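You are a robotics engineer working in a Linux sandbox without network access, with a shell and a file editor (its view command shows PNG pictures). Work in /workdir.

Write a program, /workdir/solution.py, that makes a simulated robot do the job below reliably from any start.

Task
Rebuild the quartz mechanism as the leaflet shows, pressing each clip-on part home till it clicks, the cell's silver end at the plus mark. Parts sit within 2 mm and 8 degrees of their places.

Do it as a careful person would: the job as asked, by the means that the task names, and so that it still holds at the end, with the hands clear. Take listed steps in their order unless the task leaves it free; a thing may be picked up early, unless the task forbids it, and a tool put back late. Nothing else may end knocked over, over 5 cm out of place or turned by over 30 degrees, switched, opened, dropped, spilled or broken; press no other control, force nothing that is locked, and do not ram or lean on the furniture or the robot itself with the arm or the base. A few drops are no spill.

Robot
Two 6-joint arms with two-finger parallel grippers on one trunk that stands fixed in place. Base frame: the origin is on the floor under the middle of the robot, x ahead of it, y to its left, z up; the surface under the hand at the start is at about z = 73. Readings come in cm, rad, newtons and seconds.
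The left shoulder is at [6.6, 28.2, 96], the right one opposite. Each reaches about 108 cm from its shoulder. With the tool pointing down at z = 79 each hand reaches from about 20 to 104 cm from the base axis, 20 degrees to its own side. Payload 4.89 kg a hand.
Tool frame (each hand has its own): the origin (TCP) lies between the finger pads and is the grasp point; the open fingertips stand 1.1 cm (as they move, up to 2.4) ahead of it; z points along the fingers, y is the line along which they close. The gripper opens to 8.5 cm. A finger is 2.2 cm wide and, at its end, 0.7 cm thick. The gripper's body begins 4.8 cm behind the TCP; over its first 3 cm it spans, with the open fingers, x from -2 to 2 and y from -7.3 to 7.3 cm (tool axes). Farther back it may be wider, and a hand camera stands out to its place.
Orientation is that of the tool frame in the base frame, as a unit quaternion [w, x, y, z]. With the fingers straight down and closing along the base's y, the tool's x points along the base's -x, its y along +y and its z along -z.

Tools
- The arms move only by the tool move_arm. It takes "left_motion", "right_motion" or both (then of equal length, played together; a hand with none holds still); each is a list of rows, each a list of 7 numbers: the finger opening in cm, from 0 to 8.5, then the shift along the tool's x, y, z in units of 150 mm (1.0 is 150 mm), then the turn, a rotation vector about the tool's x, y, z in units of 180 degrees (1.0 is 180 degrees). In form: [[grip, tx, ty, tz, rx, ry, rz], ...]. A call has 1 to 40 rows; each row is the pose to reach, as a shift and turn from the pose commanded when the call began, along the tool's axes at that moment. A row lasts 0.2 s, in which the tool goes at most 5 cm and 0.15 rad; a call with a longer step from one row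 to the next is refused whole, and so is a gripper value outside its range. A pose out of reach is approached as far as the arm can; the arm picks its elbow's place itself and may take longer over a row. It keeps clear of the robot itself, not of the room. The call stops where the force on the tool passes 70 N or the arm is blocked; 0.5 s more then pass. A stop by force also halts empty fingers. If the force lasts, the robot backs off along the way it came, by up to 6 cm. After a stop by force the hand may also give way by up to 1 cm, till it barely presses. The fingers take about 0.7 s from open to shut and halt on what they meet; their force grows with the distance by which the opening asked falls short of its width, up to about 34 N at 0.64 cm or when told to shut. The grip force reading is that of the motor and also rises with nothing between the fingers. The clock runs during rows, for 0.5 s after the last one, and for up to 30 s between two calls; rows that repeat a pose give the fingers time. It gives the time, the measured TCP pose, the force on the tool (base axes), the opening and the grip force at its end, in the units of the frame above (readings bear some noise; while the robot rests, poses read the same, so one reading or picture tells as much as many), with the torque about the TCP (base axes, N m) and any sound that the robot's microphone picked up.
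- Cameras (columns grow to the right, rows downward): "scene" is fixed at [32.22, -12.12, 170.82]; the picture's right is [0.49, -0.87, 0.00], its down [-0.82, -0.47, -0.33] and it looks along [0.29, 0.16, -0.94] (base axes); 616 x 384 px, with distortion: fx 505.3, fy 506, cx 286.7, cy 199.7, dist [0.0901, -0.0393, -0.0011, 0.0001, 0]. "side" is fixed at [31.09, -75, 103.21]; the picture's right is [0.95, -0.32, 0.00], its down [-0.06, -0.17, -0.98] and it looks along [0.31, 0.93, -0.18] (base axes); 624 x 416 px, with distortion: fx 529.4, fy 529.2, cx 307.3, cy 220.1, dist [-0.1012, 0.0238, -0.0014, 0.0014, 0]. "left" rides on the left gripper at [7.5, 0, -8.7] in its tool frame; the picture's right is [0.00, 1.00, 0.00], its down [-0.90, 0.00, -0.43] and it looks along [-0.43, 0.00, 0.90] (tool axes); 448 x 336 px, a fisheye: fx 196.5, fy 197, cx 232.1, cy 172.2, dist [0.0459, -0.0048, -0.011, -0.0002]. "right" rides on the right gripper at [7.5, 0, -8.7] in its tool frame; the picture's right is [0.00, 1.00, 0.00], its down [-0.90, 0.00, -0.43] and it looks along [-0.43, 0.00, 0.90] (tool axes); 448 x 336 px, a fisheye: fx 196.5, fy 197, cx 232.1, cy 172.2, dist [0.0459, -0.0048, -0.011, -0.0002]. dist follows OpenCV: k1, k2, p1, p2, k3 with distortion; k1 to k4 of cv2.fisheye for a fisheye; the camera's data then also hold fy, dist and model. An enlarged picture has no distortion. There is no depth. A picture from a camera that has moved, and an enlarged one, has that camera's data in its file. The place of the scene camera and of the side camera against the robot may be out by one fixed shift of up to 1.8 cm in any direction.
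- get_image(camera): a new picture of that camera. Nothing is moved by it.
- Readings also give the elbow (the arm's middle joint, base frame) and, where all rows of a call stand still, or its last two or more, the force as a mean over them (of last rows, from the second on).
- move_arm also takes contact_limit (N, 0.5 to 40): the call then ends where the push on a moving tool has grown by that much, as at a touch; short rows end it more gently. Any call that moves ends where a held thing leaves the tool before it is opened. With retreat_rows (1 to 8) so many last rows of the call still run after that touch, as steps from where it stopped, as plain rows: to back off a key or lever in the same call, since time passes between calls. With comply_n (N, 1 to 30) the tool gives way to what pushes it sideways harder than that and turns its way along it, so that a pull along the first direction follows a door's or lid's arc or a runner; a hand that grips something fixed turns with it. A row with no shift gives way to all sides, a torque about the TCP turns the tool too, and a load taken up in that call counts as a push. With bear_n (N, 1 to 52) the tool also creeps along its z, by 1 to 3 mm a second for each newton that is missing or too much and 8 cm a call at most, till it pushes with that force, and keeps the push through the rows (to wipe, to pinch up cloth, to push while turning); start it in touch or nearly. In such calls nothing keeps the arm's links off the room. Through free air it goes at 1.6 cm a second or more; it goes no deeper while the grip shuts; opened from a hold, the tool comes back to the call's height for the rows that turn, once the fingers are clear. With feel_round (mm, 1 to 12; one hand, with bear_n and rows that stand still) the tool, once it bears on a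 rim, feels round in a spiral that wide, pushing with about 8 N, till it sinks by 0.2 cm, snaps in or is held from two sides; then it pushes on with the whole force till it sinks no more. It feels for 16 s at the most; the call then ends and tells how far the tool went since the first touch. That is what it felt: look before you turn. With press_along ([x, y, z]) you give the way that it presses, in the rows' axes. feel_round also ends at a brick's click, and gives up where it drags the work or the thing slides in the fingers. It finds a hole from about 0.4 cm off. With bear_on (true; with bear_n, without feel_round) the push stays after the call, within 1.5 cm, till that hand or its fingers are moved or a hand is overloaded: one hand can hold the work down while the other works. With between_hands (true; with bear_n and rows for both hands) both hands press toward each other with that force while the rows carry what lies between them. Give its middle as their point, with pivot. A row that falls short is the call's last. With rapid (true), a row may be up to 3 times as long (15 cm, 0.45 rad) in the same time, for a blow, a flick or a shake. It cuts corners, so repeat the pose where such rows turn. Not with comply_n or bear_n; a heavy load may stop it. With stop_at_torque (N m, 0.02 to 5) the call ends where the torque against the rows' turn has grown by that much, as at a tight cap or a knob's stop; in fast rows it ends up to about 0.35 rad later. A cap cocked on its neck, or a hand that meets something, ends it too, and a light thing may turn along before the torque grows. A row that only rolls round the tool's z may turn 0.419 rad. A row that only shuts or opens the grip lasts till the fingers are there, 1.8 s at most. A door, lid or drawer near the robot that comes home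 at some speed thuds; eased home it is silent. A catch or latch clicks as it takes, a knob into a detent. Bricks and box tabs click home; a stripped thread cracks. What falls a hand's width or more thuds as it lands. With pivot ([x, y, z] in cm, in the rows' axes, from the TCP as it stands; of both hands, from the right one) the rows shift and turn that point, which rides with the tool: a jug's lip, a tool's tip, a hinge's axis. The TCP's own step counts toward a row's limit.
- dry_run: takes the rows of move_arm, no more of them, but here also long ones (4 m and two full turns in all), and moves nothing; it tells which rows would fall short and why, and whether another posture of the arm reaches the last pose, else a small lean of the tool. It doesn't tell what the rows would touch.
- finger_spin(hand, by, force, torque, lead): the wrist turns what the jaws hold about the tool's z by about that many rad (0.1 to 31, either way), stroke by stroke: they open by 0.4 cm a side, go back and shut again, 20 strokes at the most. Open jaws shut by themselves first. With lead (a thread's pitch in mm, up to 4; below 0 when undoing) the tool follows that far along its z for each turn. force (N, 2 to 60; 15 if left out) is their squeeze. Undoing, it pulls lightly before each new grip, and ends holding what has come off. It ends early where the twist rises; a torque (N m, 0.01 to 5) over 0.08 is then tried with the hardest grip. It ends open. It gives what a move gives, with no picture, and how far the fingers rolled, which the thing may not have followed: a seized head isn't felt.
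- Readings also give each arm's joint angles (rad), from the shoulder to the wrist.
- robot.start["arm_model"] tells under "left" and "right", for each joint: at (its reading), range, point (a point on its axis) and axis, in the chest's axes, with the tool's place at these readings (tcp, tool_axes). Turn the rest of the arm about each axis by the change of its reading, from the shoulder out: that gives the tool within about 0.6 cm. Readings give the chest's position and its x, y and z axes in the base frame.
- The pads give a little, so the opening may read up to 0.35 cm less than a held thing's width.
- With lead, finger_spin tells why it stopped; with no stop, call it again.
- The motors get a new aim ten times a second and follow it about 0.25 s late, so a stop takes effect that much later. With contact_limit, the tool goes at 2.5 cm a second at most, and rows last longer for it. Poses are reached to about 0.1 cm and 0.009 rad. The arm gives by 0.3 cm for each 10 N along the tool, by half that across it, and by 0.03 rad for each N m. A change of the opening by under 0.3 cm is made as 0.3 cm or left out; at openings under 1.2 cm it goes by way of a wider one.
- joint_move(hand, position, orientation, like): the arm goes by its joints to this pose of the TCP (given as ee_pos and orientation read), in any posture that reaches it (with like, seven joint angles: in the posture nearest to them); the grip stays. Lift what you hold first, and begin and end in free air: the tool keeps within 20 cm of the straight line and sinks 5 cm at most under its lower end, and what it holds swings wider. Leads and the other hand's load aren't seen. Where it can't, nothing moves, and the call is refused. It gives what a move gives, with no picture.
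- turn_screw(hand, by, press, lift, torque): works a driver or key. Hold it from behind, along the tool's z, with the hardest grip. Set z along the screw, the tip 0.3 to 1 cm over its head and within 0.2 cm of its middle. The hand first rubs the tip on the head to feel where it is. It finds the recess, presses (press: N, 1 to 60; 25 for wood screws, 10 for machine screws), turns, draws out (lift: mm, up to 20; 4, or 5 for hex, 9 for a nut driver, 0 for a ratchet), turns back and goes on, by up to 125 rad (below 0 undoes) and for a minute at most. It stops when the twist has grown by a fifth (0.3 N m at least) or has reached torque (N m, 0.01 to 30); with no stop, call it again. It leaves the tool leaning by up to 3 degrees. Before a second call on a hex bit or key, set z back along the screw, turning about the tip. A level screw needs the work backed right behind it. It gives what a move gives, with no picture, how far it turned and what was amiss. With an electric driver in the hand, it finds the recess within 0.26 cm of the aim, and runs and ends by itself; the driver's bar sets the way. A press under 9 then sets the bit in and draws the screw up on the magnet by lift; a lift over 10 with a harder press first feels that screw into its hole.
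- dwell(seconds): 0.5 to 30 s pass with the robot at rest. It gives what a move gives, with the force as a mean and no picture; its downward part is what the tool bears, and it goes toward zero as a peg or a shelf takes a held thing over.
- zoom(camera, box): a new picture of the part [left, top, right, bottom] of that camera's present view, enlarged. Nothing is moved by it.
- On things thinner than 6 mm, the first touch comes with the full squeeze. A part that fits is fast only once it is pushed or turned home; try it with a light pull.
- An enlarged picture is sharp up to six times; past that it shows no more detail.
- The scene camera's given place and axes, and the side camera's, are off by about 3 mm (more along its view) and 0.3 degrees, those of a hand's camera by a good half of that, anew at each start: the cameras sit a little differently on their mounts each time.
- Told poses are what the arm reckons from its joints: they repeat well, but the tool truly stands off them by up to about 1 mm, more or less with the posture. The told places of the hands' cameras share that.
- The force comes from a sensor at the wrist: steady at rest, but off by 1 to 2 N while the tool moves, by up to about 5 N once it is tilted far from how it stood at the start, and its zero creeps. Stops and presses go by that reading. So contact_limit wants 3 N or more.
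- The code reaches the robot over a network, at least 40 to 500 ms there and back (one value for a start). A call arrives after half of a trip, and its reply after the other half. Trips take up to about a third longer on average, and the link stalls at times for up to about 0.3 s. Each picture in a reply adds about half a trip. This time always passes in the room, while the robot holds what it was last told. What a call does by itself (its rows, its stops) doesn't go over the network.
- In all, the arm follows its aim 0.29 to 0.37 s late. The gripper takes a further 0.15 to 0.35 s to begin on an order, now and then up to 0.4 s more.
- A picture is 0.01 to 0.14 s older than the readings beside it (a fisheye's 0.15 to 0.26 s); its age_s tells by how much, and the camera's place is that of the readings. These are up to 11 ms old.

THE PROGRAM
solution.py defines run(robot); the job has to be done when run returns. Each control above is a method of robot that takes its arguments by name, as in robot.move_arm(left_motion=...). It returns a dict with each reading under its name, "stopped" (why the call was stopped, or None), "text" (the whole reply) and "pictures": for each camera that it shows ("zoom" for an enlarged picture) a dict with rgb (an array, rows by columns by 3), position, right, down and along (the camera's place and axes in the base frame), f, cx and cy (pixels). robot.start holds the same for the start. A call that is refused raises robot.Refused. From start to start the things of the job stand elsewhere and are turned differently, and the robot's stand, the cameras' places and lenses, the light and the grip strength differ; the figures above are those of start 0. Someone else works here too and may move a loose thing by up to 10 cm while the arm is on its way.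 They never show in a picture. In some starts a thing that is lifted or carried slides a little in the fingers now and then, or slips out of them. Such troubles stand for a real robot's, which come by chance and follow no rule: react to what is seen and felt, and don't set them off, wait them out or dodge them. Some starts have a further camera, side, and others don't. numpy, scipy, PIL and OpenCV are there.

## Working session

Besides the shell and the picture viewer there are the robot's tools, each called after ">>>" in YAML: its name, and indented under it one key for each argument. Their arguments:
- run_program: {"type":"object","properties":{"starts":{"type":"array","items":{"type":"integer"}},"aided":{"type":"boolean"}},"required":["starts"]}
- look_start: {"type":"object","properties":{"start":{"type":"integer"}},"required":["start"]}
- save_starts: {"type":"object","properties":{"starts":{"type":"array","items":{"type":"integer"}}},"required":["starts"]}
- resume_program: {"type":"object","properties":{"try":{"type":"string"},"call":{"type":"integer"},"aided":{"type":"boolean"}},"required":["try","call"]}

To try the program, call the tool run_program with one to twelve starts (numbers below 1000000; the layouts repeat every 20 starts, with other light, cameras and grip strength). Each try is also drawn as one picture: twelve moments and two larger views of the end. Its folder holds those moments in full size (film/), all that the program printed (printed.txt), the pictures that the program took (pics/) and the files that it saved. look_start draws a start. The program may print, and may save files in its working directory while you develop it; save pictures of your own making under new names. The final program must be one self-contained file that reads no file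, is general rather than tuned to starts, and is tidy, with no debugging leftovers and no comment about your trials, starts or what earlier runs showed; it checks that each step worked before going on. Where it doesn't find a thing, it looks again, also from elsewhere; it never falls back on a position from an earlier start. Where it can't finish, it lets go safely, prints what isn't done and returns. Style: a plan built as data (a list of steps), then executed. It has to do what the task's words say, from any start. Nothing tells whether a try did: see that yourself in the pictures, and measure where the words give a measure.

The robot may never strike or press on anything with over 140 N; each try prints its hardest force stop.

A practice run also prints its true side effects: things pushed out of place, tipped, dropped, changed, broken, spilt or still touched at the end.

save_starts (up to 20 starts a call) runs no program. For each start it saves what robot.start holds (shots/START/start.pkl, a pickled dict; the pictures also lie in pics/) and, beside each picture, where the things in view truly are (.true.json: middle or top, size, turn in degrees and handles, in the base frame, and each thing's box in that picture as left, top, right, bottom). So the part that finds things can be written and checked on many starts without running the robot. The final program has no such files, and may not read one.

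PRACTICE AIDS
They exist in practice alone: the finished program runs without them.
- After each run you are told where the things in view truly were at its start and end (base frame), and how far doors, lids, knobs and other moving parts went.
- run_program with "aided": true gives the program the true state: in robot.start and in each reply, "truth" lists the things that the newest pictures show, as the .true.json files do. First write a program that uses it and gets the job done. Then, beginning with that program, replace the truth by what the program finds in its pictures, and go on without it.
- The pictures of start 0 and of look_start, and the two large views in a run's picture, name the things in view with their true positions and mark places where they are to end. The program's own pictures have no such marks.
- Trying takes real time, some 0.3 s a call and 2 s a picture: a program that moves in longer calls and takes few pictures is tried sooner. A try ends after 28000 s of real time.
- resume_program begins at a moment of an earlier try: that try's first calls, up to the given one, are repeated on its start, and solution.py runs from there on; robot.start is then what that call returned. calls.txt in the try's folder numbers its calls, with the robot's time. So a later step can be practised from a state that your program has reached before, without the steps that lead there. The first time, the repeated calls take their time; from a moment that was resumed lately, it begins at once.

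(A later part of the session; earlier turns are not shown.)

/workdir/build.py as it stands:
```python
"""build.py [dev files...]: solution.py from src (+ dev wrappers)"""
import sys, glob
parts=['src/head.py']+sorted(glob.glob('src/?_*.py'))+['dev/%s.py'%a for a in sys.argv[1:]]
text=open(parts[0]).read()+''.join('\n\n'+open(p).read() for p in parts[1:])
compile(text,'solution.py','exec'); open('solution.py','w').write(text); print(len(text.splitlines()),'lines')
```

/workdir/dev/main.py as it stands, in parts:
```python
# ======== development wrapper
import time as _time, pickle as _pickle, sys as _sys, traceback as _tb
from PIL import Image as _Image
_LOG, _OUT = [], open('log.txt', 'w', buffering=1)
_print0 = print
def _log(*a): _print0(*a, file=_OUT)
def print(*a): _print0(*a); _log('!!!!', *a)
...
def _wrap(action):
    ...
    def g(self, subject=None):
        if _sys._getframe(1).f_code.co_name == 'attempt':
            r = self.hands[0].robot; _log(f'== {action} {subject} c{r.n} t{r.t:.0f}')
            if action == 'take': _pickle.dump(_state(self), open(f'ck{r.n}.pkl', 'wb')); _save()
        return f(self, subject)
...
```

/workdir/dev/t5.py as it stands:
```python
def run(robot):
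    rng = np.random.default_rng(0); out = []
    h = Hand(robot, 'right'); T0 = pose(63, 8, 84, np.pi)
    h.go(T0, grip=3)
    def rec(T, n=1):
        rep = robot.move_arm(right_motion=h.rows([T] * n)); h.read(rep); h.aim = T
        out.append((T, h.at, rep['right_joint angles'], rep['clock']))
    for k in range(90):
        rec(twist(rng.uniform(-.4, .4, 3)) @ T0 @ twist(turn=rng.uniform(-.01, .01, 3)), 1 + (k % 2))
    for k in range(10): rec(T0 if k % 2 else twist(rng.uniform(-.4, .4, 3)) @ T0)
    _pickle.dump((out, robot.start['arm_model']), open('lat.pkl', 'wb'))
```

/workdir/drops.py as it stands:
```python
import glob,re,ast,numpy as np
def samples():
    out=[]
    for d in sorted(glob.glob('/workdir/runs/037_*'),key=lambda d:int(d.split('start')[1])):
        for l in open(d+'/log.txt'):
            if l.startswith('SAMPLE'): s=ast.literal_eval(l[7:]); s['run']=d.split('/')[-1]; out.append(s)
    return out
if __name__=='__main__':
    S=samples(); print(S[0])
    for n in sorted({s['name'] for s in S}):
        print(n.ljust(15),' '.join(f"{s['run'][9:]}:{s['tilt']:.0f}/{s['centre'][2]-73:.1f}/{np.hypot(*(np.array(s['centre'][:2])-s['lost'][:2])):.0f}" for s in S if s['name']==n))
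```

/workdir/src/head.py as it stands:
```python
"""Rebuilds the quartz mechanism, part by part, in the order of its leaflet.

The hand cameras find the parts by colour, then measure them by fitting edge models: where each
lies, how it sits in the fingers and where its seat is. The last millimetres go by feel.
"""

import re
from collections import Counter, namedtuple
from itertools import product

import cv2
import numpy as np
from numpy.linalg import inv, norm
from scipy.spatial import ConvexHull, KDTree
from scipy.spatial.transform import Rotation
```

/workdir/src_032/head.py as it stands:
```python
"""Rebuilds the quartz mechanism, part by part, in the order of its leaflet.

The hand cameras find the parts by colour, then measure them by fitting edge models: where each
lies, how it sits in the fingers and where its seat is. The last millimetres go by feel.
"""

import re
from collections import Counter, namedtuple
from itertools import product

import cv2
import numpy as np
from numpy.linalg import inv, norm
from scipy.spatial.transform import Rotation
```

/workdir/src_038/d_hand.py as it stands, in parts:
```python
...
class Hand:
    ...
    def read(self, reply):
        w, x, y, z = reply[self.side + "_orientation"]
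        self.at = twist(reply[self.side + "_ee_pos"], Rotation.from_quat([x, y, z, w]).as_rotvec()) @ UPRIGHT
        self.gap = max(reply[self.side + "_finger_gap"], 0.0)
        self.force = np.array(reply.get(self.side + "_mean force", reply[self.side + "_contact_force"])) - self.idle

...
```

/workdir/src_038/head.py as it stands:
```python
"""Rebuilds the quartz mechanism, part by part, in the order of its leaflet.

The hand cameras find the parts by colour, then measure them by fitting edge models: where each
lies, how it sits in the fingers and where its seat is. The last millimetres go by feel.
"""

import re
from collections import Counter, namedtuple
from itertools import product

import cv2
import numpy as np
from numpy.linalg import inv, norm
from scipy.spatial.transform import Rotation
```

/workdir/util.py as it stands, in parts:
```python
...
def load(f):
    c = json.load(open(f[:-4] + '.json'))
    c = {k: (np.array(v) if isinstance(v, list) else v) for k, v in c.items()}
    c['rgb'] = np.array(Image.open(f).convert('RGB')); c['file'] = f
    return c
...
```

```bash
cd /workdir && cat src/i_work.py
```

```text
# ---------------------------------------------------------------- the work

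TRAVEL, LOOKOUT = 83.4, 109.0
OVER_GEARS = 1.4  # the fingertips keep so far over the housing's floor when they set a gear in
FEELING = [(0, 0)] * 2 + [far * np.array(way) for far in (0.08, 0.16) for way in ((1, 0), (-1, 0), (0, 1), (0, -1))]


class Workshop:
    """The steps of the job. Each raises Trouble if it did not work."""

    def __init__(self, robot):
        self.hands = [Hand(robot, side) for side in ("right", "left")]
        self.scene, self.hand = Scene(), None
        self.held = self.grasp = self.home = self.backing = None
        self.before = self.source = self.astray = None
        self.failed, self.strikes = [], 0

    # ---- getting about

    def travel(self, hand, goal, **options):
        """To a pose from above, keeping low and going round the leaflet."""
        start, end = above(hand.aim, TRAVEL), above(goal, TRAVEL)
        leaflet, back = self.scene.leaflet(), -self.scene.where["leaflet"][:3, 1]
        if clearance(leaflet, goal, 0, options.get("grip", hand.gap)) < 0.3:
            raise Trouble("there is no room beside the leaflet")
        needed = min(2.5, *(clearance(leaflet, T, 0, 8.5) - 0.2 for T in (start, end)))
        detours = [[twist(far * back) @ T for T in ends]
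                   for far in (6, 12, 20) for ends in ([start], [end], [start, end])]
        for detour in ([], *detours, [above(start, LOOKOUT), above(end, LOOKOUT)]):
            route = [start, *detour, end]
            if all(clearance(leaflet, T, 0, 8.5) > needed
                   for a, b in zip(route, route[1:]) for T in hand.line(a, b, 2.0)):
                break
        hand.go(*route, goal, step=2.0 if hand.grip == 0 else 4.5, **options)

    def park(self, hand):
        self.travel(hand, pose(42, 42 * hand.sign, 103, np.pi))

    def choose_hand(self, name):
        """Takes the arm that has to stretch least; the other one gets out of its way."""
        places = [self.scene.where[name][:2, 3], self.scene.where["housing"][:2, 3]]

        def stretch(hand):
            across = max(-hand.sign * places[0][1] - 20, 0)
            return max(norm(place - hand.pivot) for place in places) + 20 * across - 4 * (hand is self.hand)

        return self.switch_to(min(self.hands, key=stretch))

    def switch_to(self, hand):
        if self.hand not in (None, hand):
            self.park(self.hand)
        self.hand = hand
        return hand

    def clear_hands(self, _=None):
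        self.switch_to(None)

    # ---- looking round

    def check_cameras(self, _):
        for hand in self.hands:
            for x in (49.5, 45, 54, 41):
                hand.go(above(hand.aim, LOOKOUT), pose(x, 4 + 20 * hand.sign, LOOKOUT, np.pi), grip=2.0, rest=3)
                if hand.calibrate():
                    break

    def survey(self, wanted=None):
        """Looks over the whole bench, and again from elsewhere if something is missing."""
        self.clear_hands()
        for ahead, aside in ((0, 0), (-4, 7), (3, -5)):
            cameras = [], []
            for hand, views in zip(self.hands, cameras):
                y = 4 + hand.sign * (20 + aside)
                for x in (49.5 + ahead, 75 + ahead):
                    hand.go(above(hand.aim, LOOKOUT), pose(x, y, LOOKOUT, np.pi), grip=8.5, rest=4)
                    views += [hand.look((x + dx, y + dy, TABLE), 13.5) for dx in (-12.5, 8.5) for dy in (-11.5, 11.5)]
                hand.go(pose(42, 42 * hand.sign, LOOKOUT, np.pi))
            missing = self.scene.read_plan(TablePlan(*cameras))
            missing = [name for name in missing if name == wanted or name not in PARTS]
            if not missing:
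                return
        raise Trouble("not found: " + ", ".join(missing))

    def locate_housing(self, _):
        hand, housing = self.choose_hand("housing"), self.scene.where["housing"]
        self.travel(hand, housing @ hand_at(tips(0, 0, 7.5, -90), 8.5), grip=8.5, rest=3)
        self.scene.measure_housing([hand.look(housing[:3, 3], 8)])

    def overlook(self, hand, point):
        """One wide view of the bench from over a point."""
        self.travel(hand, pose(*point[:2], LOOKOUT, np.pi), grip=8.5, rest=4)
        return hand.look((*point[:2], TABLE), 27)

    # ---- taking a part

    def usual_grasp(self, name):
        """The best grasp from straight above for a part that waits in its place, and the room it leaves."""
        part, T, hand = PARTS[name], self.scene.where[name], self.hand
        turns = np.radians(range(0, 360, 10)) - yaw_of(T) if part.teeth is not None else [0]
        grips = [hand_at(pose(yaw=turn) @ grip, part.width) for grip in usual_grips(name) for turn in turns]
        T = T if name == "red cell" else pose(*T[:3, 3], yaw_of(T))
        near, leaflet = self.scene.obstacles(name, self.scene.board_of.get(name)), self.scene.leaflet()
        near, pull = near[norm(near[:, :2] - T[:2, 3], axis=1) < 12], self.scene.way_off_cover(name)
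        found = []
        for grip, opening in product(grips, (min(part.width + more, 8.5) for more in (1.0, 0.6))):
            P = T @ grip
            room = min(clearance(near, P, part.width, opening), clearance(leaflet, P, 0, 3) - 1, 0.6)
            wrist, firmness = abs(hand.twist_of(P)), 2 * abs(P[:3, 1] @ pull) - P[2, 3]
            merit = min(room, 4 * room - 0.6) + 0.4 * opening + firmness - 0.1 * wrist - 5 * (wrist > 2.85)
            found.append((Grasp(merit, P, inv(grip), part.width, opening, UP), room))
        return max(found, key=lambda pair: pair[0].merit)

    def planned_grasp(self, name):
        scene = self.scene
        return choose_grasp(name, scene.where[name], scene.surroundings(name), self.hand, self.failed)

    def sight(self, name):
        """Notes how the bench looks, goes over a part and measures it; surveys the bench again if it is gone."""
        scene = self.scene
        for _ in range(3):
            if name in scene.where:
                hand, midway = self.choose_hand(name), (scene.middle(name) + scene.middle("housing")) / 2
                self.before = hand, midway, self.overlook(hand, midway)
                for higher in (0, 1.5):
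                    hover = above(pose(z=2.5) @ self.usual_grasp(name)[0].pose, TABLE + 7.6)
                    self.travel(hand, pose(z=higher) @ hover, grip=8.5 if PARTS[name].width > 2 else 3.0, rest=3)
                    if scene.measure(name, hand.look(scene.middle(name), radius_of(name) + 1.5 + higher)):
                        self.source, self.failed = scene.where[name], []
                        grasp, room = self.usual_grasp(name)
                        return room < 0.05 and self.planned_grasp(name) or grasp
                scene.doubt(name)
            self.survey(name)
        raise Trouble(f"the {name} is not to be found")

    def track_down(self, name):
        """Finds a part that has gone astray, by what has changed on the bench, and measures how it lies."""
        scene, (hand, midway, before), size = self.scene, self.before, ball_of(name)[1]
        changes, found = Changes(before, self.overlook(self.switch_to(hand), midway)), []
        changes.forget(cloud_of(name, self.source))
        for place in [*changes.places(size, self.astray), self.astray]:
            scene.where[name] = twist(place)
            views = self.close_views(self.choose_hand(name), place, size + 2)
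            if len(views) > 1:
                T, support = locate(name, views, place, changes, [self.source, scene.seat(name)])
                found.append(Fit(scene.settled(name, T, views), support))
                if support > SURE - 0.05:
                    break
        if not found or best_of(found).support < SEEN:
            del scene.where[name]
            raise Trouble(f"the {name} is not to be found")
        scene.where[name], self.astray = best_of(found).pose, carry(best_of(found).pose, ball_of(name)[0])
        return self.planned_grasp(name)

    def close_views(self, hand, point, radius):
        """Views of a place from three sides."""
        views = []
        for heading in np.radians([130, 180, 230, 270, 90]):
            T = pose(*point[:2], TABLE + 9.8, heading)
            if len(views) < 3 and in_reach(hand, T) and clearance(self.scene.leaflet(), T, 0, 8.5) > 0.5:
                self.travel(hand, T, grip=8.5, rest=3)
                views.append(hand.look(point, radius))
        return views

    def take(self, name):
        """A part that can't be gripped for fitting as it lies is first drawn clear or laid upright on bare wood."""
        for _ in range(6):
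            if self.held is None:
                grasp = self.sight(name) if self.astray is None else self.track_down(name)
                if not grasp:
                    self.draw_clear(name)
                    continue
                self.pick(name, grasp)
            if self.grasp.usual:
                return
            self.lay_down(name)
        raise Trouble(f"the {name} does not come to lie so that it can be fitted")

    def draw_clear(self, name):
        """Shut fingers press lightly on a part and draw it along."""
        hand, scene = self.hand, self.scene
        drag = choose_drag(name, scene.where[name], scene.surroundings(name), hand)
        if not drag:
            raise Trouble(f"there is no room to take the {name}")
        touch, shift = drag
        self.travel(hand, above(touch, TABLE + 8), grip=0)
        hand.lower(pose(z=1) @ touch)
        hand.settle(pose(z=1) @ touch, 0.1)
        hand.lower(pose(z=-0.5) @ touch, 3.0)
        pressed = pose(z=-0.12) @ hand.aim
        hand.send([pressed] * 2)
        hand.lower(twist(shift) @ pressed, 12.0)
        self.astray = self.astray + (hand.at - touch)[:3, 3]
        hand.rise(3.0)

    def reach_for(self, name, grasp):
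        """Brings the open fingers round a part."""
        hand, P, way = self.hand, grasp.pose, grasp.way
        hover, ready = twist(max((TABLE + 7.6 - P[2, 3]) / way[2], 2.5) * way) @ P, twist(1.3 * way) @ P
        if norm(untwist(inv(hand.aim) @ hover) / (12, 12, 12, 1, 1, 1)) > 0.3:
            self.travel(hand, hover)
        hand.go(hover, grip=grasp.opening)
        if hover[2, 3] - ready[2, 3] > 1.6 and hand.lower(ready):
            raise Trouble(f"the way down to the {name} is blocked")
        hand.settle(ready, 0.1)
        touched = hand.lower(P)
        if touched and hand.at[2, 3] > P[2, 3] + 0.2:
            raise Trouble(f"the fingers met something over the {name}")
        if grasp.grounded:
            if touched or hand.lower(pose(z=-0.35) @ P, 3.0):
                hand.send([pose(z=-0.03 if grasp.erects else -0.15) @ hand.aim] * 3)
        elif abs(hand.at[2, 3] - P[2, 3]) > 0.08:
            hand.send([pose(z=np.clip(P[2, 3] - hand.at[2, 3], -0.2, 0.2)) @ hand.aim] * 2)

    def pick(self, name, grasp):
        part, hand, scene = PARTS[name], self.hand, self.scene
        self.astray, self.grasp, self.strikes = scene.middle(name), grasp, 0
        self.failed.append(grasp)
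        self.reach_for(name, grasp)
        hand.fingers(0)
        if not hand.holds(grasp.width):
            raise Trouble(f"the fingers missed the {name}")
        held = twist(carry(inv(hand.at), grasp.pose[:3, 3]) * (1, 0, 1)) @ grasp.held
        if grasp.erects:
            hand.let_go()
            hand.settle(pose(z=part.grip[2, 3]) @ hand.at, step=0.3)
            hand.fingers(0)
            held = grasp.held
        self.draw_off_cover(name)
        self.held, hand.clicked = held @ part.hang if grasp.usual else held, False
        hand.rise(2.5)
        self.check_hold(name)
        self.stand_back()
        scene.board_of.pop(name, None)
        del scene.where[name]

    def lay_down(self, name):
        """Lays the held part on bare wood, as upright as the hand can lean."""
        hand, scene, (_, midway, _) = self.hand, self.scene, self.before
        lean, things = laying(name, self.held, self.grasp.width)[0], np.vstack([scene.obstacles(name), scene.leaflet()])
        middle, size = ball_of(name)
        lean = twist(-carry(lean @ self.held, middle) * (1, 1, 0)) @ lean

        def merit(T):
            spot = carry(T @ self.held, middle)
            free = min(norm(things[::5, :2] - spot[:2], axis=1).min() - size, 8)
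            return free + 3 * min(clearance(things[::5], T, 0, 8.5), 2) - 0.1 * norm(spot[:2] - midway[:2])

        poses = [pose(x, y, TABLE, heading) @ lean for heading in np.radians([130, 180, 230])
                 for x, y, _ in midway + lattice((-18, 18), (-18, 18), (0, 0), step=3) if x > 40]
        T = max((T for T in poses if in_reach(hand, T) and hand.sign * T[1, 3] > -12
                 and scene.on_bench(carry(T @ self.held, middle))), key=merit)
        self.travel(hand, pose(z=2.5) @ T)
        hand.lower(T, 3.0)
        self.held, self.astray = None, carry(hand.at @ self.held, middle)
        hand.fingers(min(hand.gap + 1.2, 8.5))
        hand.go(pose(z=0.1) @ hand.aim @ pose(z=2), hand.aim @ pose(z=6), step=1.0)

    def draw_off_cover(self, name):
        """A part may be caught on the loose cover; the other hand keeps that on the bench."""
        hand, way = self.hand, self.scene.way_off_cover(name)
        if way.any():
            corners = carry(self.scene.where["smoky cover"], list(product((-3.8, 3.8), (-1.6, 1.6), [2.1])))
            self.hold_down(min(corners, key=lambda corner: corner @ way + hand.sign * corner[1]), 1.1)
            hand.go(twist(2.6 * way) @ hand.aim, step=0.2)
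            if norm(hand.force[:2]) > 4:
                raise Trouble(f"the {name} is caught on the cover")

    def check_hold(self, name):
        if not self.hand.holds(self.grasp.width):
            raise Trouble(f"the {name} is not in the fingers")

    def look_in_hand(self, name):
        self.check_hold(name)
        hand = self.hand
        view = hand.look(carry(hand.at @ self.held, (0, 0, 0.4)), radius_of(name) + 1.5)
        return view, self.scene.measure_held(name, hand, self.held, view)

    def over_bare_wood(self, name):
        """A pose near the housing in which the camera sees nothing else behind the held part."""
        hand, housing = self.hand, self.scene.where["housing"]
        T = above(self.seated_hand(name, housing), TRAVEL)
        eye, middle = (T @ hand.mount)[:3, 3], carry(T @ self.held, (0, 0, 0.6))
        leaflet, enough = self.scene.leaflet(), 1.2 * radius_of(name) + 1.6
        clutter = np.vstack([self.scene.obstacles(name), leaflet[leaflet[:, 2] < middle[2]]])
        shrink = (middle[2] - eye[2]) / (clutter[:, 2:] - eye[2])

        def merit(shift):
            room = norm(eye + (clutter - shift - eye) * shrink - middle, axis=1).min()
            return min(room, enough) - 0.04 * norm(shift) - 0.03 * norm(T[:3, 3] + shift - hand.at[:3, 3])

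        shifts = [housing[:3, :3] @ shift for shift in product(range(-16, 17), range(-13, 5), [0])]
        for spot in (twist(shift) @ T for shift in sorted(shifts, key=merit, reverse=True)):
            within_reach = norm(spot[:2, 3] - hand.pivot) < 84 and hand.sign * spot[1, 3] > -20
            if within_reach and clearance(leaflet, spot, 0, 8.5) > 2.5:
                return spot
        return T

    def examine(self, name):
        """Measures how the part sits in the fingers."""
        self.travel(self.hand, self.over_bare_wood(name), rest=3)
        _, found = self.look_in_hand(name)
        if found.support < SEEN - 0.1:
            raise Trouble(f"the {name} is not to be seen in the fingers")
        self.held = found.pose

    # ---- fitting it

    def seated_hand(self, name, housing):
        """The hand's pose when the part that it holds is home."""
        part, held = PARTS[name], self.held
        if part.teeth is not None:
            held = held @ pose(yaw=-yaw_of(held) - yaw_of(part.grip))
        return housing @ part.seat @ inv(held)

    def line_up(self, name):
        """Brings the part just over its seat. If it seems to have slid on the way, it is examined anew."""
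        part, hand, scene = PARTS[name], self.hand, self.scene
        hover = max(part.entry + 0.5, {"stator plate": 2.6, "rotor": 2.6, "smoky cover": 3.2}.get(name, 0))
        for again in (True, False):
            self.travel(hand, pose(z=hover) @ self.seated_hand(name, scene.where["housing"]), rest=3)
            view, found = self.look_in_hand(name)
            if not again or norm((found.pose - self.held)[:3, 3]) < 0.1:
                break
            self.examine(name)
        views = [hand.look(scene.where["housing"][:3, 3], 7.5), view]
        self.home = self.seated_hand(name, scene.measure_housing(views, [(SHAPES[name], hand.at @ self.held)]))
        ready = pose(z=part.entry + 0.25) @ self.home
        if hover > part.entry + 0.8:
            hand.go(above(self.home, hand.aim[2, 3]))
            if hand.lower(ready):
                raise Trouble(f"the way down is blocked for the {name}")
        hand.settle(ready, 0.07)

    def insert(self, name):
        """Sets the part on its pins or into its slot, feeling round the place that the camera gives."""
        part, hand, home = PARTS[name], self.hand, self.home
        drop = part.drop
        if name in ARBORS:
            drop = max(drop, self.scene.where["housing"][2, 3] + OVER_GEARS + tip_depth(hand.gap) - home[2, 3])
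        deepest = max(part.entry - 0.45, drop - 0.08)
        heights = [*part.entry + np.array([0.25, 0.25, 0.05, -0.1]), part.entry / 2 + deepest / 2, deepest, deepest]
        for x, y in FEELING:
            hand.send([twist(home[:3, :3] @ (x, y, 0) + (0, 0, height)) @ home for height in heights])
            self.check_hold(name)
            if hand.clicked or hand.at[2, 3] - home[2, 3] < max(part.entry - 0.17, drop + 0.13):
                break
            hand.send([pose(z=part.entry + 0.25 - deepest) @ hand.aim])
        else:
            raise Trouble(f"the {name} does not go in")
        end = twist((*(0.012 * hand.force[:2]), drop - deepest)) @ hand.aim
        if end[2, 3] < hand.aim[2, 3] - 0.3:
            hand.lower(end, 8.0)
        else:
            hand.send([end] * 2)

    def back_up(self, name):
        """The housing is held down by its cover."""
        self.hold_down(carry(self.scene.where["housing"], (3 * self.hand.sign, -3, 2.5)), 0.25)

    def hold_down(self, point, depth):
        """The other hand, leaning to its own side, presses on the cover at this point."""
        other = next(hand for hand in self.hands if hand is not self.hand)
        touch = hand_at(tips(*point, 180, roll=35 * other.sign), 0)
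        other.go(pose(z=3.4) @ touch @ pose(z=15), grip=0)
        self.backing = other
        other.go(pose(z=1.4) @ touch, step=2.5, rest=1)
        if not other.lower(pose(z=-0.3) @ touch):
            raise Trouble("the other hand does not feel the cover")
        pressing = other.line(other.aim, pose(z=-depth) @ other.aim, 0.25)
        other.send(pressing + pressing[-1:] * 2)

    def stand_back(self, _=None):
        if self.backing:
            other, self.backing = self.backing, None
            lifted = pose(z=other.at[2, 3] - other.aim[2, 3] + 1.3) @ other.aim
            other.go(lifted, lifted @ pose(z=15))
            self.park(other)

    def press_held(self, name):
        """A thin part is kept in the fingers till it has clicked."""
        hand = self.hand
        hand.press(22 if name in SLOTS else 24)
        if name in SLOTS and not hand.clicked and hand.at[2, 3] > self.home[2, 3] + 0.22:
            raise Trouble(f"the {name} did not go home")

    def release(self, name):
        self.hand.let_go()
        self.held, self.scene.where[name] = None, self.scene.seat(name)
        self.astray = self.scene.middle(name)
        self.hand.rise(3.0)

    def press_home(self, name):
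        """If it has not clicked yet, shut fingers press on its middle."""
        hand = self.hand
        if not hand.clicked:
            touch = self.scene.seat(name) @ hand_at(PARTS[name].push, 0)
            hand.go(above(hand.aim, touch[2, 3] + 3), pose(z=3) @ touch, grip=0)
            hand.settle(pose(z=1) @ touch)
            hand.lower(pose(z=-0.3) @ touch)
            hand.press(44)
            hand.rise(3.0)
        if not hand.clicked:
            raise Trouble(f"the {name} did not click")

    def inspect(self, name):
        hand, seat = self.hand, self.scene.seat(name)
        hand.go(hand.aim, grip=8.5, rest=4)
        seen = self.scene.is_seated(name, hand.look(carry(seat, (0, 0, 0.4)), radius_of(name) + 1.5))
        if not (seen or hand.clicked):
            raise Trouble(f"the {name} is not in its seat")
        self.scene.placed.append(name)
        self.astray = None

    # ---- after trouble

    def recover(self, name):
        """Lifts the hands clear. A part that is not properly held is let go; a grip that keeps failing is given up."""
        self.stand_back()
        hand = self.hand
        if self.held is not None:
            self.astray, self.strikes = carry(hand.at @ self.held, ball_of(name)[0]), self.strikes + 1
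            self.grasp = self.grasp._replace(usual=self.grasp.usual and self.strikes < 3)
            self.held = self.held if hand.holds(self.grasp.width) else None
        if hand:
            if self.held is None and hand.grip == 0:
                hand.let_go()
            hand.rise(max(TRAVEL - hand.aim[2, 3], 1.0), rest=1)

    def put_back(self, name):
        if self.held is not None:
            self.lay_down(name)
```

```bash
cd /workdir && cat src/k_plan.py rl.py rp.py sm.py; cat fin.py; tail -3 fin0.txt fin1.txt
```

```text
# ---------------------------------------------------------------- the plan

Step = namedtuple("Step", "action subject")
ATTEMPTS = 8


def make_plan():
    """The steps in order. After trouble, work goes back to the first step with the same subject."""
    plan = [Step("check_cameras", "cameras"), Step("survey", "bench"), Step("locate_housing", "bench")]
    for name, part in PARTS.items():
        actions = [("take", True), ("examine", True), ("line_up", True), ("insert", True), ("back_up", part.backed),
                   ("press_held", part.clips), ("release", True), ("press_home", part.clips),
                   ("stand_back", part.backed), ("inspect", True)]
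        plan += [Step(action, name) for action, needed in actions if needed]
    return plan + [Step("clear_hands", "hands")]


def run(robot):
    shop, plan, failures = Workshop(robot), make_plan(), Counter()

    def attempt(action, subject):
        try:
            getattr(shop, action)(subject)
            return True
        except (Trouble, robot.Refused) as trouble:
            print(f"{action} ({subject}): {trouble}")
            return False

    index = 0
    while index < len(plan):
        action, subject = plan[index]
        if attempt(action, subject):
            index += 1
            continue
        failures[subject] += 1
        attempt("recover", subject)
        if failures[subject] == ATTEMPTS:
            attempt("put_back", subject)
            attempt("clear_hands", subject)
            break
        index = [step.subject for step in plan].index(subject)
    left = [name for name in PARTS if name not in shop.scene.placed]
    print("Not fitted: " + ", ".join(left) if left else "The mechanism is rebuilt.")
"""rl.py RUN: the recovery lines of logs"""
import sys,glob,re
for d in sorted(glob.glob(f'/workdir/runs/{sys.argv[1]}*'),key=lambda d:int(d.split('start')[1])):
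    print(d.split('/')[-1]); n=0
    for l in open(d+'/log.txt'):
        m=re.match(r' c(\d+)',l); n=m[1] if m else n
        if re.match(r'!!!!|\s+(LOCATE|GRASP|LAY|PLACES)|\w*Error|  File',l) and (len(sys.argv)<3 or any(a in l for a in sys.argv[2:])):
            print(f' c{n}',re.sub(r'\s+',' ',l.strip().replace('!!!! ','!').replace('usual True','U').replace('usual False','').replace('grounded True','G').replace('grounded False','').replace('erects True','E').replace('erects False',''))[:175])
"""replay helper: state of a run at a take"""
import os,re,time
os.environ['OMP_NUM_THREADS']=os.environ['OPENBLAS_NUM_THREADS']='1'
from off import *
cv2.setNumThreads(1)
_V={}
def VV(run):
    if run not in _V: _V[run]={v.n:v for v in views_of(run)}
    return _V[run]
def state(run,n):
    """the state at the last take that began at or before call n"""
    k=max(k for k in (int(f.split('ck')[-1][:-4]) for f in glob.glob(f'runs/{run}/ck*.pkl')) if k<=n)
    st=pickle.load(open(f'runs/{run}/ck{k}.pkl','rb')); sc=Scene(); sc.__dict__.update(st['scene']); hands=[Hand.__new__(Hand) for _ in range(2)]
    for h,d in zip(hands,st['hands']): h.__dict__.update(d)
    v=None
    if st['before']: v=View.__new__(View); v.__dict__.update(st['before'][2],shades=[],maps={})
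    return sc,hands,st['rest'],v
def describe(name,g):
    if not g: return 'NO GRASP'
    s=f"m{g.merit:.2f} w{g.width:.2f} op{g.opening:.1f} {'U'*g.usual}{'G'*int(g.grounded)}{'E'*g.erects} pitch {np.degrees(np.arcsin(-g.pose[2,0])):.0f} roll {np.degrees(np.arcsin(g.pose[2,1])):.0f}"
    if not g.usual:
        L,c=laying(name,g.held,g.width); P=L@g.held
        s+=f" LAY pitch {np.degrees(np.arcsin(-L[2,0])):.0f} roll {np.degrees(np.arcsin(L[2,1])):.0f} tilt {np.degrees(np.arccos((P[:3,:3]@BACKS.get(name,(0,0,1)))[2])):.0f} drop {cloud_of(name,P)[:,2].min():.2f}"
    return s
def overlay(v,shape,T,r,size=230):
    c=carry(T,np.mean([s.edges(np.array([9,9,30.]),.2)[:,:3].mean(0) for s in shape],0)); p=v.project(c); h=r*v.f/norm(v.eye-c); k=2*h/size
    im=cv2.warpAffine(gam(v.rgb,.75),np.array([[k,0,p[0]-h],[0,k,p[1]-h]]),(size,size),flags=cv2.INTER_CUBIC|cv2.WARP_INVERSE_MAP)
    E=v.outline(shape,T,(),4*k)
    for u in ((v.trace(E,T)[0]-p+h)/k if len(E) else []): cv2.circle(im,tuple(np.round(u).astype(int)),0,(0,255,0),-1)
    return im[::-1,::-1]
"""sm.py RUN [-v]: per-part summary of logs"""
import sys,glob,re,numpy as np
def parse(d):
    parts=[];cur=None;act=None
    for l in open(d+'/log.txt'):
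        m=re.match(r'== (\w+) (.*) c(\d+) t(\d+)',l)
        if m:
            act=m[1]
            if act=='take': cur=dict(name=m[2],c=int(m[3]),t=int(m[4]),probes=0,sight=[],held=[],hous=[],snap=None,notes=[],hole=[],seat=None,arm='?',last=None,true=[]); parts.append(cur)
            continue
        if cur is None: continue
        if l.startswith('!!!!'): cur['notes'].append(l[5:].strip().split('): ')[-1][:60])
        m=re.match(r'\s+fit(\d+) (.*?) (measure\w*|is_seated) pic\[.*?\] sup (\S+) at \[(.*?)\] yaw (\S+) d \[(.*?)\]',l)
        if m:
            sup=float(m[4]); k=m[3]
            if k in('measure','measure_in_slot'): cur['sight'].append(sup)
            elif k=='measure_housing': cur['hous'].append(sup)
            elif k=='is_seated': cur['seat']=sup
        m=re.match(r'\s+HOLE (\S+)',l)
        if m: cur['hole'].append(float(m[1]))
        m=re.match(r'\s+HELD .*change \[(.*?)\] tilt \[(.*?)\] sup (\S+) pic (\d+)',l)
        if m: cur['held'].append((np.array(m[1].split(),float),np.array(m[2].split(),float),float(m[3]),int(m[4]),act))
        m=re.match(r' c(\d+) t(\d+) (\w) n(\d+) .*F \[(.*?)\](.*)',l)
        if m:
            F=float(m[5].split(',')[2]); cur['t1']=int(m[2])
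            if act=='insert': cur['arm']=m[3]; cur['probes']+=m[4]=='7'
            if 'heard' in m[6]:
                cur['snap']=f"{act[-4:]}{max(F,cur['last'] or 0):.0f}" if 'snap' in m[6] else cur['snap']
                if 'heard: snap' not in m[6]: cur['notes'].append(f'c{m[1]} '+m[6][m[6].index('heard'):].strip()[:40])
            if 'stopped' in m[6] and 'as was asked' not in m[6]: cur['notes'].append(f'c{m[1]} '+m[6][m[6].index('stopped'):].strip()[8:70])
            cur['last']=F
    return parts
if __name__=='__main__':
  full='-v' in sys.argv
  for d in sorted(glob.glob(f'/workdir/runs/{sys.argv[1]}*'),key=lambda d:int(d.split('start')[1])):
    P=parse(d); out=[]
    for p in P:
        H=p['held']; ch=[np.abs(h[0]).max() for h in H]; s=max(p['sight'],default=0)
        odd=p['notes'] or p['probes']>2 or max(ch[1:],default=0)>.09 or max(ch[:1],default=0)>.16 or (p['sight'] and s<.5) or (H and H[0][2]<.45) or min(p['hous'],default=1)<.55 or (p['seat'] or 0)<.45 or (p['hole'] and abs(p['hole'][0]-p['hole'][1])<.12) or (p['snap'] or '').startswith('home')
        if full or odd: out.append(f"  c{p['c']} {p['name'][:8]} {p['arm']} see{s:.2f}{p['hole'] or ''} held[{' '.join(f'{h[4][0]}{h[3]}:{h[2]:.2f}~{c:.2f}' for h,c in zip(H,ch))}] H{p['hous']} pr{p['probes']} {p['snap'] or ''} seat{p['seat']} {' | '.join(p['notes'])}")
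    print(d.split('/')[-1],'probes',''.join(str(min(p['probes'],9)) for p in P)); print('\n'.join(out)) if out else 0
import sys
from rp import *
import t5
src=open('src/g_seeing.py').read(); src=src[src.index('def locate'):src.index('class Scene')]
exec(src.replace("    T, support = max(free +","    global FIN; FIN=[(*f,0) for f in free]+[(*f,1) for f in resting]\n    T, support = max(free +"))
class NoCh:
    def share(s,p): return 1
k=int(sys.argv[1]); out={}
for i,s in list(enumerate(t5.S))[k::2]:
    if s['tilt']==0 and i%3 and 'gear' in s['name']: continue
    V=[t5.VV(s['run'])[n] for n in s['views']]; mid,size=ball_of(s['name'])
    c=np.array(s['centre'])+[*np.random.RandomState(i).uniform(-.3,.3,2)*(1+size/2),0]; c[2]=74.2
    locate(s['name'],V,c,NoCh(),[]); out[i]=FIN; pickle.dump(out,open(f'fin{k}.pkl','wb'))tail: option used in invalid context -- 3
```

```bash
cd /workdir && sed -i "s/r'likeness|locate\\\\.'/r'likeness|locate'/" dev/main.py && grep -n "likeness|" dev/main.py && python3 - <<'E'
import pickle
for k in (0,1):
    d=pickle.load(open(f'fin{k}.pkl','rb')); print(len(d), max(d))
E
cat fin0.txt fin1.txt | tail -5; cat t5.py | head -40; ls runs/040* | head -20; python3 build.py main e5
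```

```text
38:    if re.search(r'likeness|locate', _sys._getframe(1).f_code.co_qualname): return out
25 60
63 149
import sys
from off import *
from drops import samples
S=samples(); cache={}
def VV(run):
    if run not in cache: cache[run]={v.n:v for v in views_of(run)}
    return cache[run]
def crop(v,c,r,size=260):
    p=v.project(np.array(c)); h=r*v.f/norm(v.eye-c)
    M=np.array([[2*h/size,0,p[0]-h],[0,2*h/size,p[1]-h]])
    return cv2.warpAffine(v.rgb,M,(size,size),flags=cv2.INTER_CUBIC|cv2.WARP_INVERSE_MAP)[::-1,::-1]
if __name__=='__main__':
    ims=[];lab=[]
    for s in S:
        if any(a in s['name'] for a in sys.argv[3:]):
            for k in eval(sys.argv[2]):
                ims.append(crop(VV(s['run'])[s['views'][k]],s['centre'],float(sys.argv[1]))); lab.append(f"{s['run'][9:]} {s['name'][:3]} {s['tilt']}")
    sheet(ims,'a',8 if len(ims)>24 else 6,200 if len(ims)>24 else 260,labels=lab,g=0.8)
runs/040_start0:
chg108.png
chg117.png
chg139.png
chg148.png
chg170.png
chg179.png
chg201.png
chg210.png
chg231.png
chg240.png
chg264.png
chg273.png
chg295.png
chg304.png
chg328.png
chg337.png
chg361.png
chg372.png
chg399.png
2188 lines
```

```bash
cd /workdir && for s in 0 1 6 4; do echo $s; tail -n 3 runs/040_start$s/log.txt | cut -c1-200; du -sh runs/040_start$s; ls runs/040_start$s/pics | wc -l; done; df -h /workdir | tail -1; free -m
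```

```text
0
== recover smoky cover c426 t1319
 c427 t1322 l n7 g6.88  -> [50.65, 6.23, 83.38] gap 6.94 F [0.2, -0.2, 0.2] 
== take smoky cover c427 t1322
177M	runs/040_start0
302
1
 c447 t1197 l n10 g8.50  -> [42.03, 41.98, 102.97] gap 8.52 F [0.7, -0.3, -1.0] 
 c448 t1200 r n12 g8.50  -> [56.17, -11.45, 108.94] gap 8.52 F [-0.25, -0.02, -0.65] 
 c450 t1204 r n11 g8.50  -> [59.0, -25.42, 80.57] gap 8.52 F [0.08, -0.35, -0.17] 
191M	runs/040_start1
320
6
 c490 t1180 r n11 g8.50  -> [68.45, -11.92, 82.77] gap 8.52 F [0.21, 0.29, -0.05] 
 c492 t1183 r n12 g8.50  -> [68.45, -11.92, 82.86] gap 8.52 F [0.34, 0.19, -0.16] 
 c494 t1186 r n12 g8.50  -> [68.45, -11.88, 82.79] gap 8.52 F [0.16, 0.43, -0.14] 
205M	runs/040_start6
362
4
== clear_hands hands c534 t1440
 c535 t1443 l n9 g8.50  -> [42.03, 42.07, 102.99] gap 8.47 F [-0.5, -1.0, -0.6] 
== clear_hands None c535 t1443
229M	runs/040_start4
374
/dev/vda        252G  6.7G   75G   9% /
               total        used        free      shared  buff/cache   available
Mem:            3984         373        3445          13         404        3611
Swap:              0           0           0
```

```bash
cd /workdir && python3 - <<'E'
s=open('dev/main.py').read()
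s=s.replace("_log(f'== {action} {subject} c{r.n} t{r.t:.0f}')","_log(f'== {action} {subject} c{r.n} t{r.t:.0f}', f'rss {_res.getrusage(0).ru_maxrss >> 10} real {_time.time() - _T0:.0f}' if action == 'take' else '')")
s=s.replace("import time as _time,","import resource as _res, time as _time,")
s=s.replace("_print0 = print\n","_print0, _T0 = print, _time.time()\n")
open('dev/main.py','w').write(s)
E
python3 build.py main e5; rm -rf runs/040*
```

```text
2188 lines
```

>>> run_program:
  starts: [0,4]
  aided: true

```text
start 0: the program ran to its end; ended at 5194 s after 1800 calls; force stops 0; side effects: none; picture: runs/041_start0/film.png
truly, at the start (base frame, cm): stator plate middle [68.3, -16.7, 75.0], turned -89.0 degrees; copper coil middle [61.8, -6.7, 75.5], turned -89.0 degrees; rotor middle [56.8, 2.9, 73.9], turned -164.0 degrees; white gear middle [57.9, -0.3, 73.8], turned 29.0 degrees; yellow gear middle [67.0, 23.9, 73.7], turned 88.0 degrees; blue gear middle [55.5, 31.6, 75.5], turned -72.0 degrees; red gear middle [58.9, 21.1, 75.4], turned -72.0 degrees; green gear middle [51.9, 24.6, 75.4], turned -72.0 degrees; circuit card middle [61.6, -11.9, 74.9], turned -89.0 degrees; bridge plate middle [67.7, -9.0, 75.0], turned -89.0 degrees; gold contact middle [61.9, -17.5, 74.9], turned -89.0 degrees; silver contact middle [62.0, -21.8, 74.9], turned -89.0 degrees; smoky cover middle [50.6, 6.2, 74.1], turned -99.0 degrees; setting wheel middle [81.7, -17.5, 73.6], turned 29.0 degrees; hanger plate middle [68.1, -21.8, 75.0], turned -89.0 degrees; red cell middle [42.0, 6.0, 73.7], turned -36.0 degrees
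truly, at the end (base frame, cm): stator plate middle [62.6, 10.8, 74.6], turned -90.0 degrees; copper coil middle [62.6, 11.6, 75.2], turned -90.0 degrees; rotor middle [61.5, 10.4, 75.4], turned -49.0 degrees; white gear middle [62.7, 9.4, 75.6], turned 119.0 degrees; yellow gear middle [61.7, 8.0, 75.7], turned -56.0 degrees; blue gear middle [62.8, 6.7, 75.8], turned 179.0 degrees; red gear middle [61.5, 5.4, 75.9], turned -107.0 degrees; green gear middle [63.7, 4.8, 75.9], turned 164.0 degrees; circuit card middle [51.2, -1.1, 73.1], turned -21.0 degrees; bridge plate middle [51.0, -9.6, 73.1], turned -141.0 degrees; gold contact middle [79.0, -13.9, 73.1], turned -42.0 degrees; silver contact middle [75.3, -10.2, 73.1], turned -178.0 degrees; smoky cover middle [62.2, 7.7, 76.0], turned -90.0 degrees; setting wheel middle [63.7, 4.8, 77.7], turned 38.0 degrees; hanger plate middle [49.2, 8.7, 73.1], turned 131.0 degrees; red cell middle [67.4, 7.7, 75.8], turned -90.0 degrees
GAVE UP circuit card
GAVE UP bridge plate
solution.py:580: RuntimeWarning: Mean of empty slice.
  across = np.cross(edges[:, :3], unit(eye - edges[:, :3].mean(axis=0)))
  ret = um.true_divide(
GAVE UP silver contact
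solution.py:2111: RuntimeWarning: invalid value encountered in arccos
  _log(f'   LAY {name} cost {cost:.2f} pitch {np.degrees(np.arcsin(-L[2, 0])):.0f} roll {np.degrees(np.arcsin(L[2, 1])):.0f} tilt {np.degrees(np.arccos((P[:3, :3] @ BACKS.get(name, (0, 0, 1)))[2])):.0f} drop {cloud_of(name, P)[:, 2].min():.2f}'); return _lay0(self, name)
GAVE UP gold contact
GAVE UP hanger plate
sim time 5193.7 cpu 1188

start 4: the program ran to its end; ended at 3593 s after 1999 calls; force stops 0; side effects: none; picture: runs/041_start4/film.png
truly, at the start (base frame, cm): stator plate middle [57.1, -16.6, 75.0], turned -83.0 degrees; copper coil middle [49.5, -7.3, 75.5], turned -83.0 degrees; rotor middle [61.9, 9.6, 73.9], turned 100.0 degrees; white gear middle [64.4, 20.3, 73.8], turned 177.0 degrees; yellow gear middle [31.7, 10.0, 73.7], turned -169.0 degrees; blue gear middle [55.8, 39.4, 75.5], turned -81.0 degrees; red gear middle [57.6, 28.5, 75.4], turned -81.0 degrees; green gear middle [51.2, 33.1, 75.4], turned -81.0 degrees; circuit card middle [49.9, -12.5, 74.9], turned -83.0 degrees; bridge plate middle [55.7, -8.9, 75.0], turned -83.0 degrees; gold contact middle [50.8, -18.1, 74.9], turned -83.0 degrees; silver contact middle [51.3, -22.3, 74.9], turned -83.0 degrees; smoky cover middle [39.2, 20.9, 74.1], turned -54.0 degrees; setting wheel middle [38.9, -0.4, 73.6], turned 146.0 degrees; hanger plate middle [57.4, -21.6, 75.0], turned -83.0 degrees; red cell middle [34.7, -16.6, 73.7], turned 45.0 degrees
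truly, at the end (base frame, cm): stator plate middle [52.6, 10.9, 74.6], turned -90.0 degrees; copper coil middle [52.6, 11.6, 75.2], turned -90.0 degrees; rotor middle [51.6, 10.4, 75.4], turned -138.0 degrees; white gear middle [52.7, 9.4, 75.6], turned -64.0 degrees; yellow gear middle [51.7, 8.0, 75.7], turned -23.0 degrees; blue gear middle [52.8, 6.7, 75.8], turned -123.0 degrees; red gear middle [51.5, 5.4, 75.9], turned -113.0 degrees; green gear middle [53.7, 4.8, 75.9], turned 31.0 degrees; circuit card middle [69.8, -7.5, 73.1], turned -130.0 degrees; bridge plate middle [52.0, 7.1, 76.6], turned -91.0 degrees; gold contact middle [50.7, -18.0, 74.9], turned -83.0 degrees; silver contact middle [51.2, -22.4, 75.1], turned -84.0 degrees; smoky cover middle [52.2, 7.7, 76.0], turned -90.0 degrees; setting wheel middle [53.7, 4.8, 77.7], turned 143.0 degrees; hanger plate middle [61.8, -16.7, 74.5], turned 170.0 degrees; red cell middle [57.4, 7.7, 75.8], turned -90.0 degrees
GAVE UP circuit card
GAVE UP silver contact
GAVE UP gold contact
GAVE UP hanger plate
sim time 3593.0 cpu 761
```

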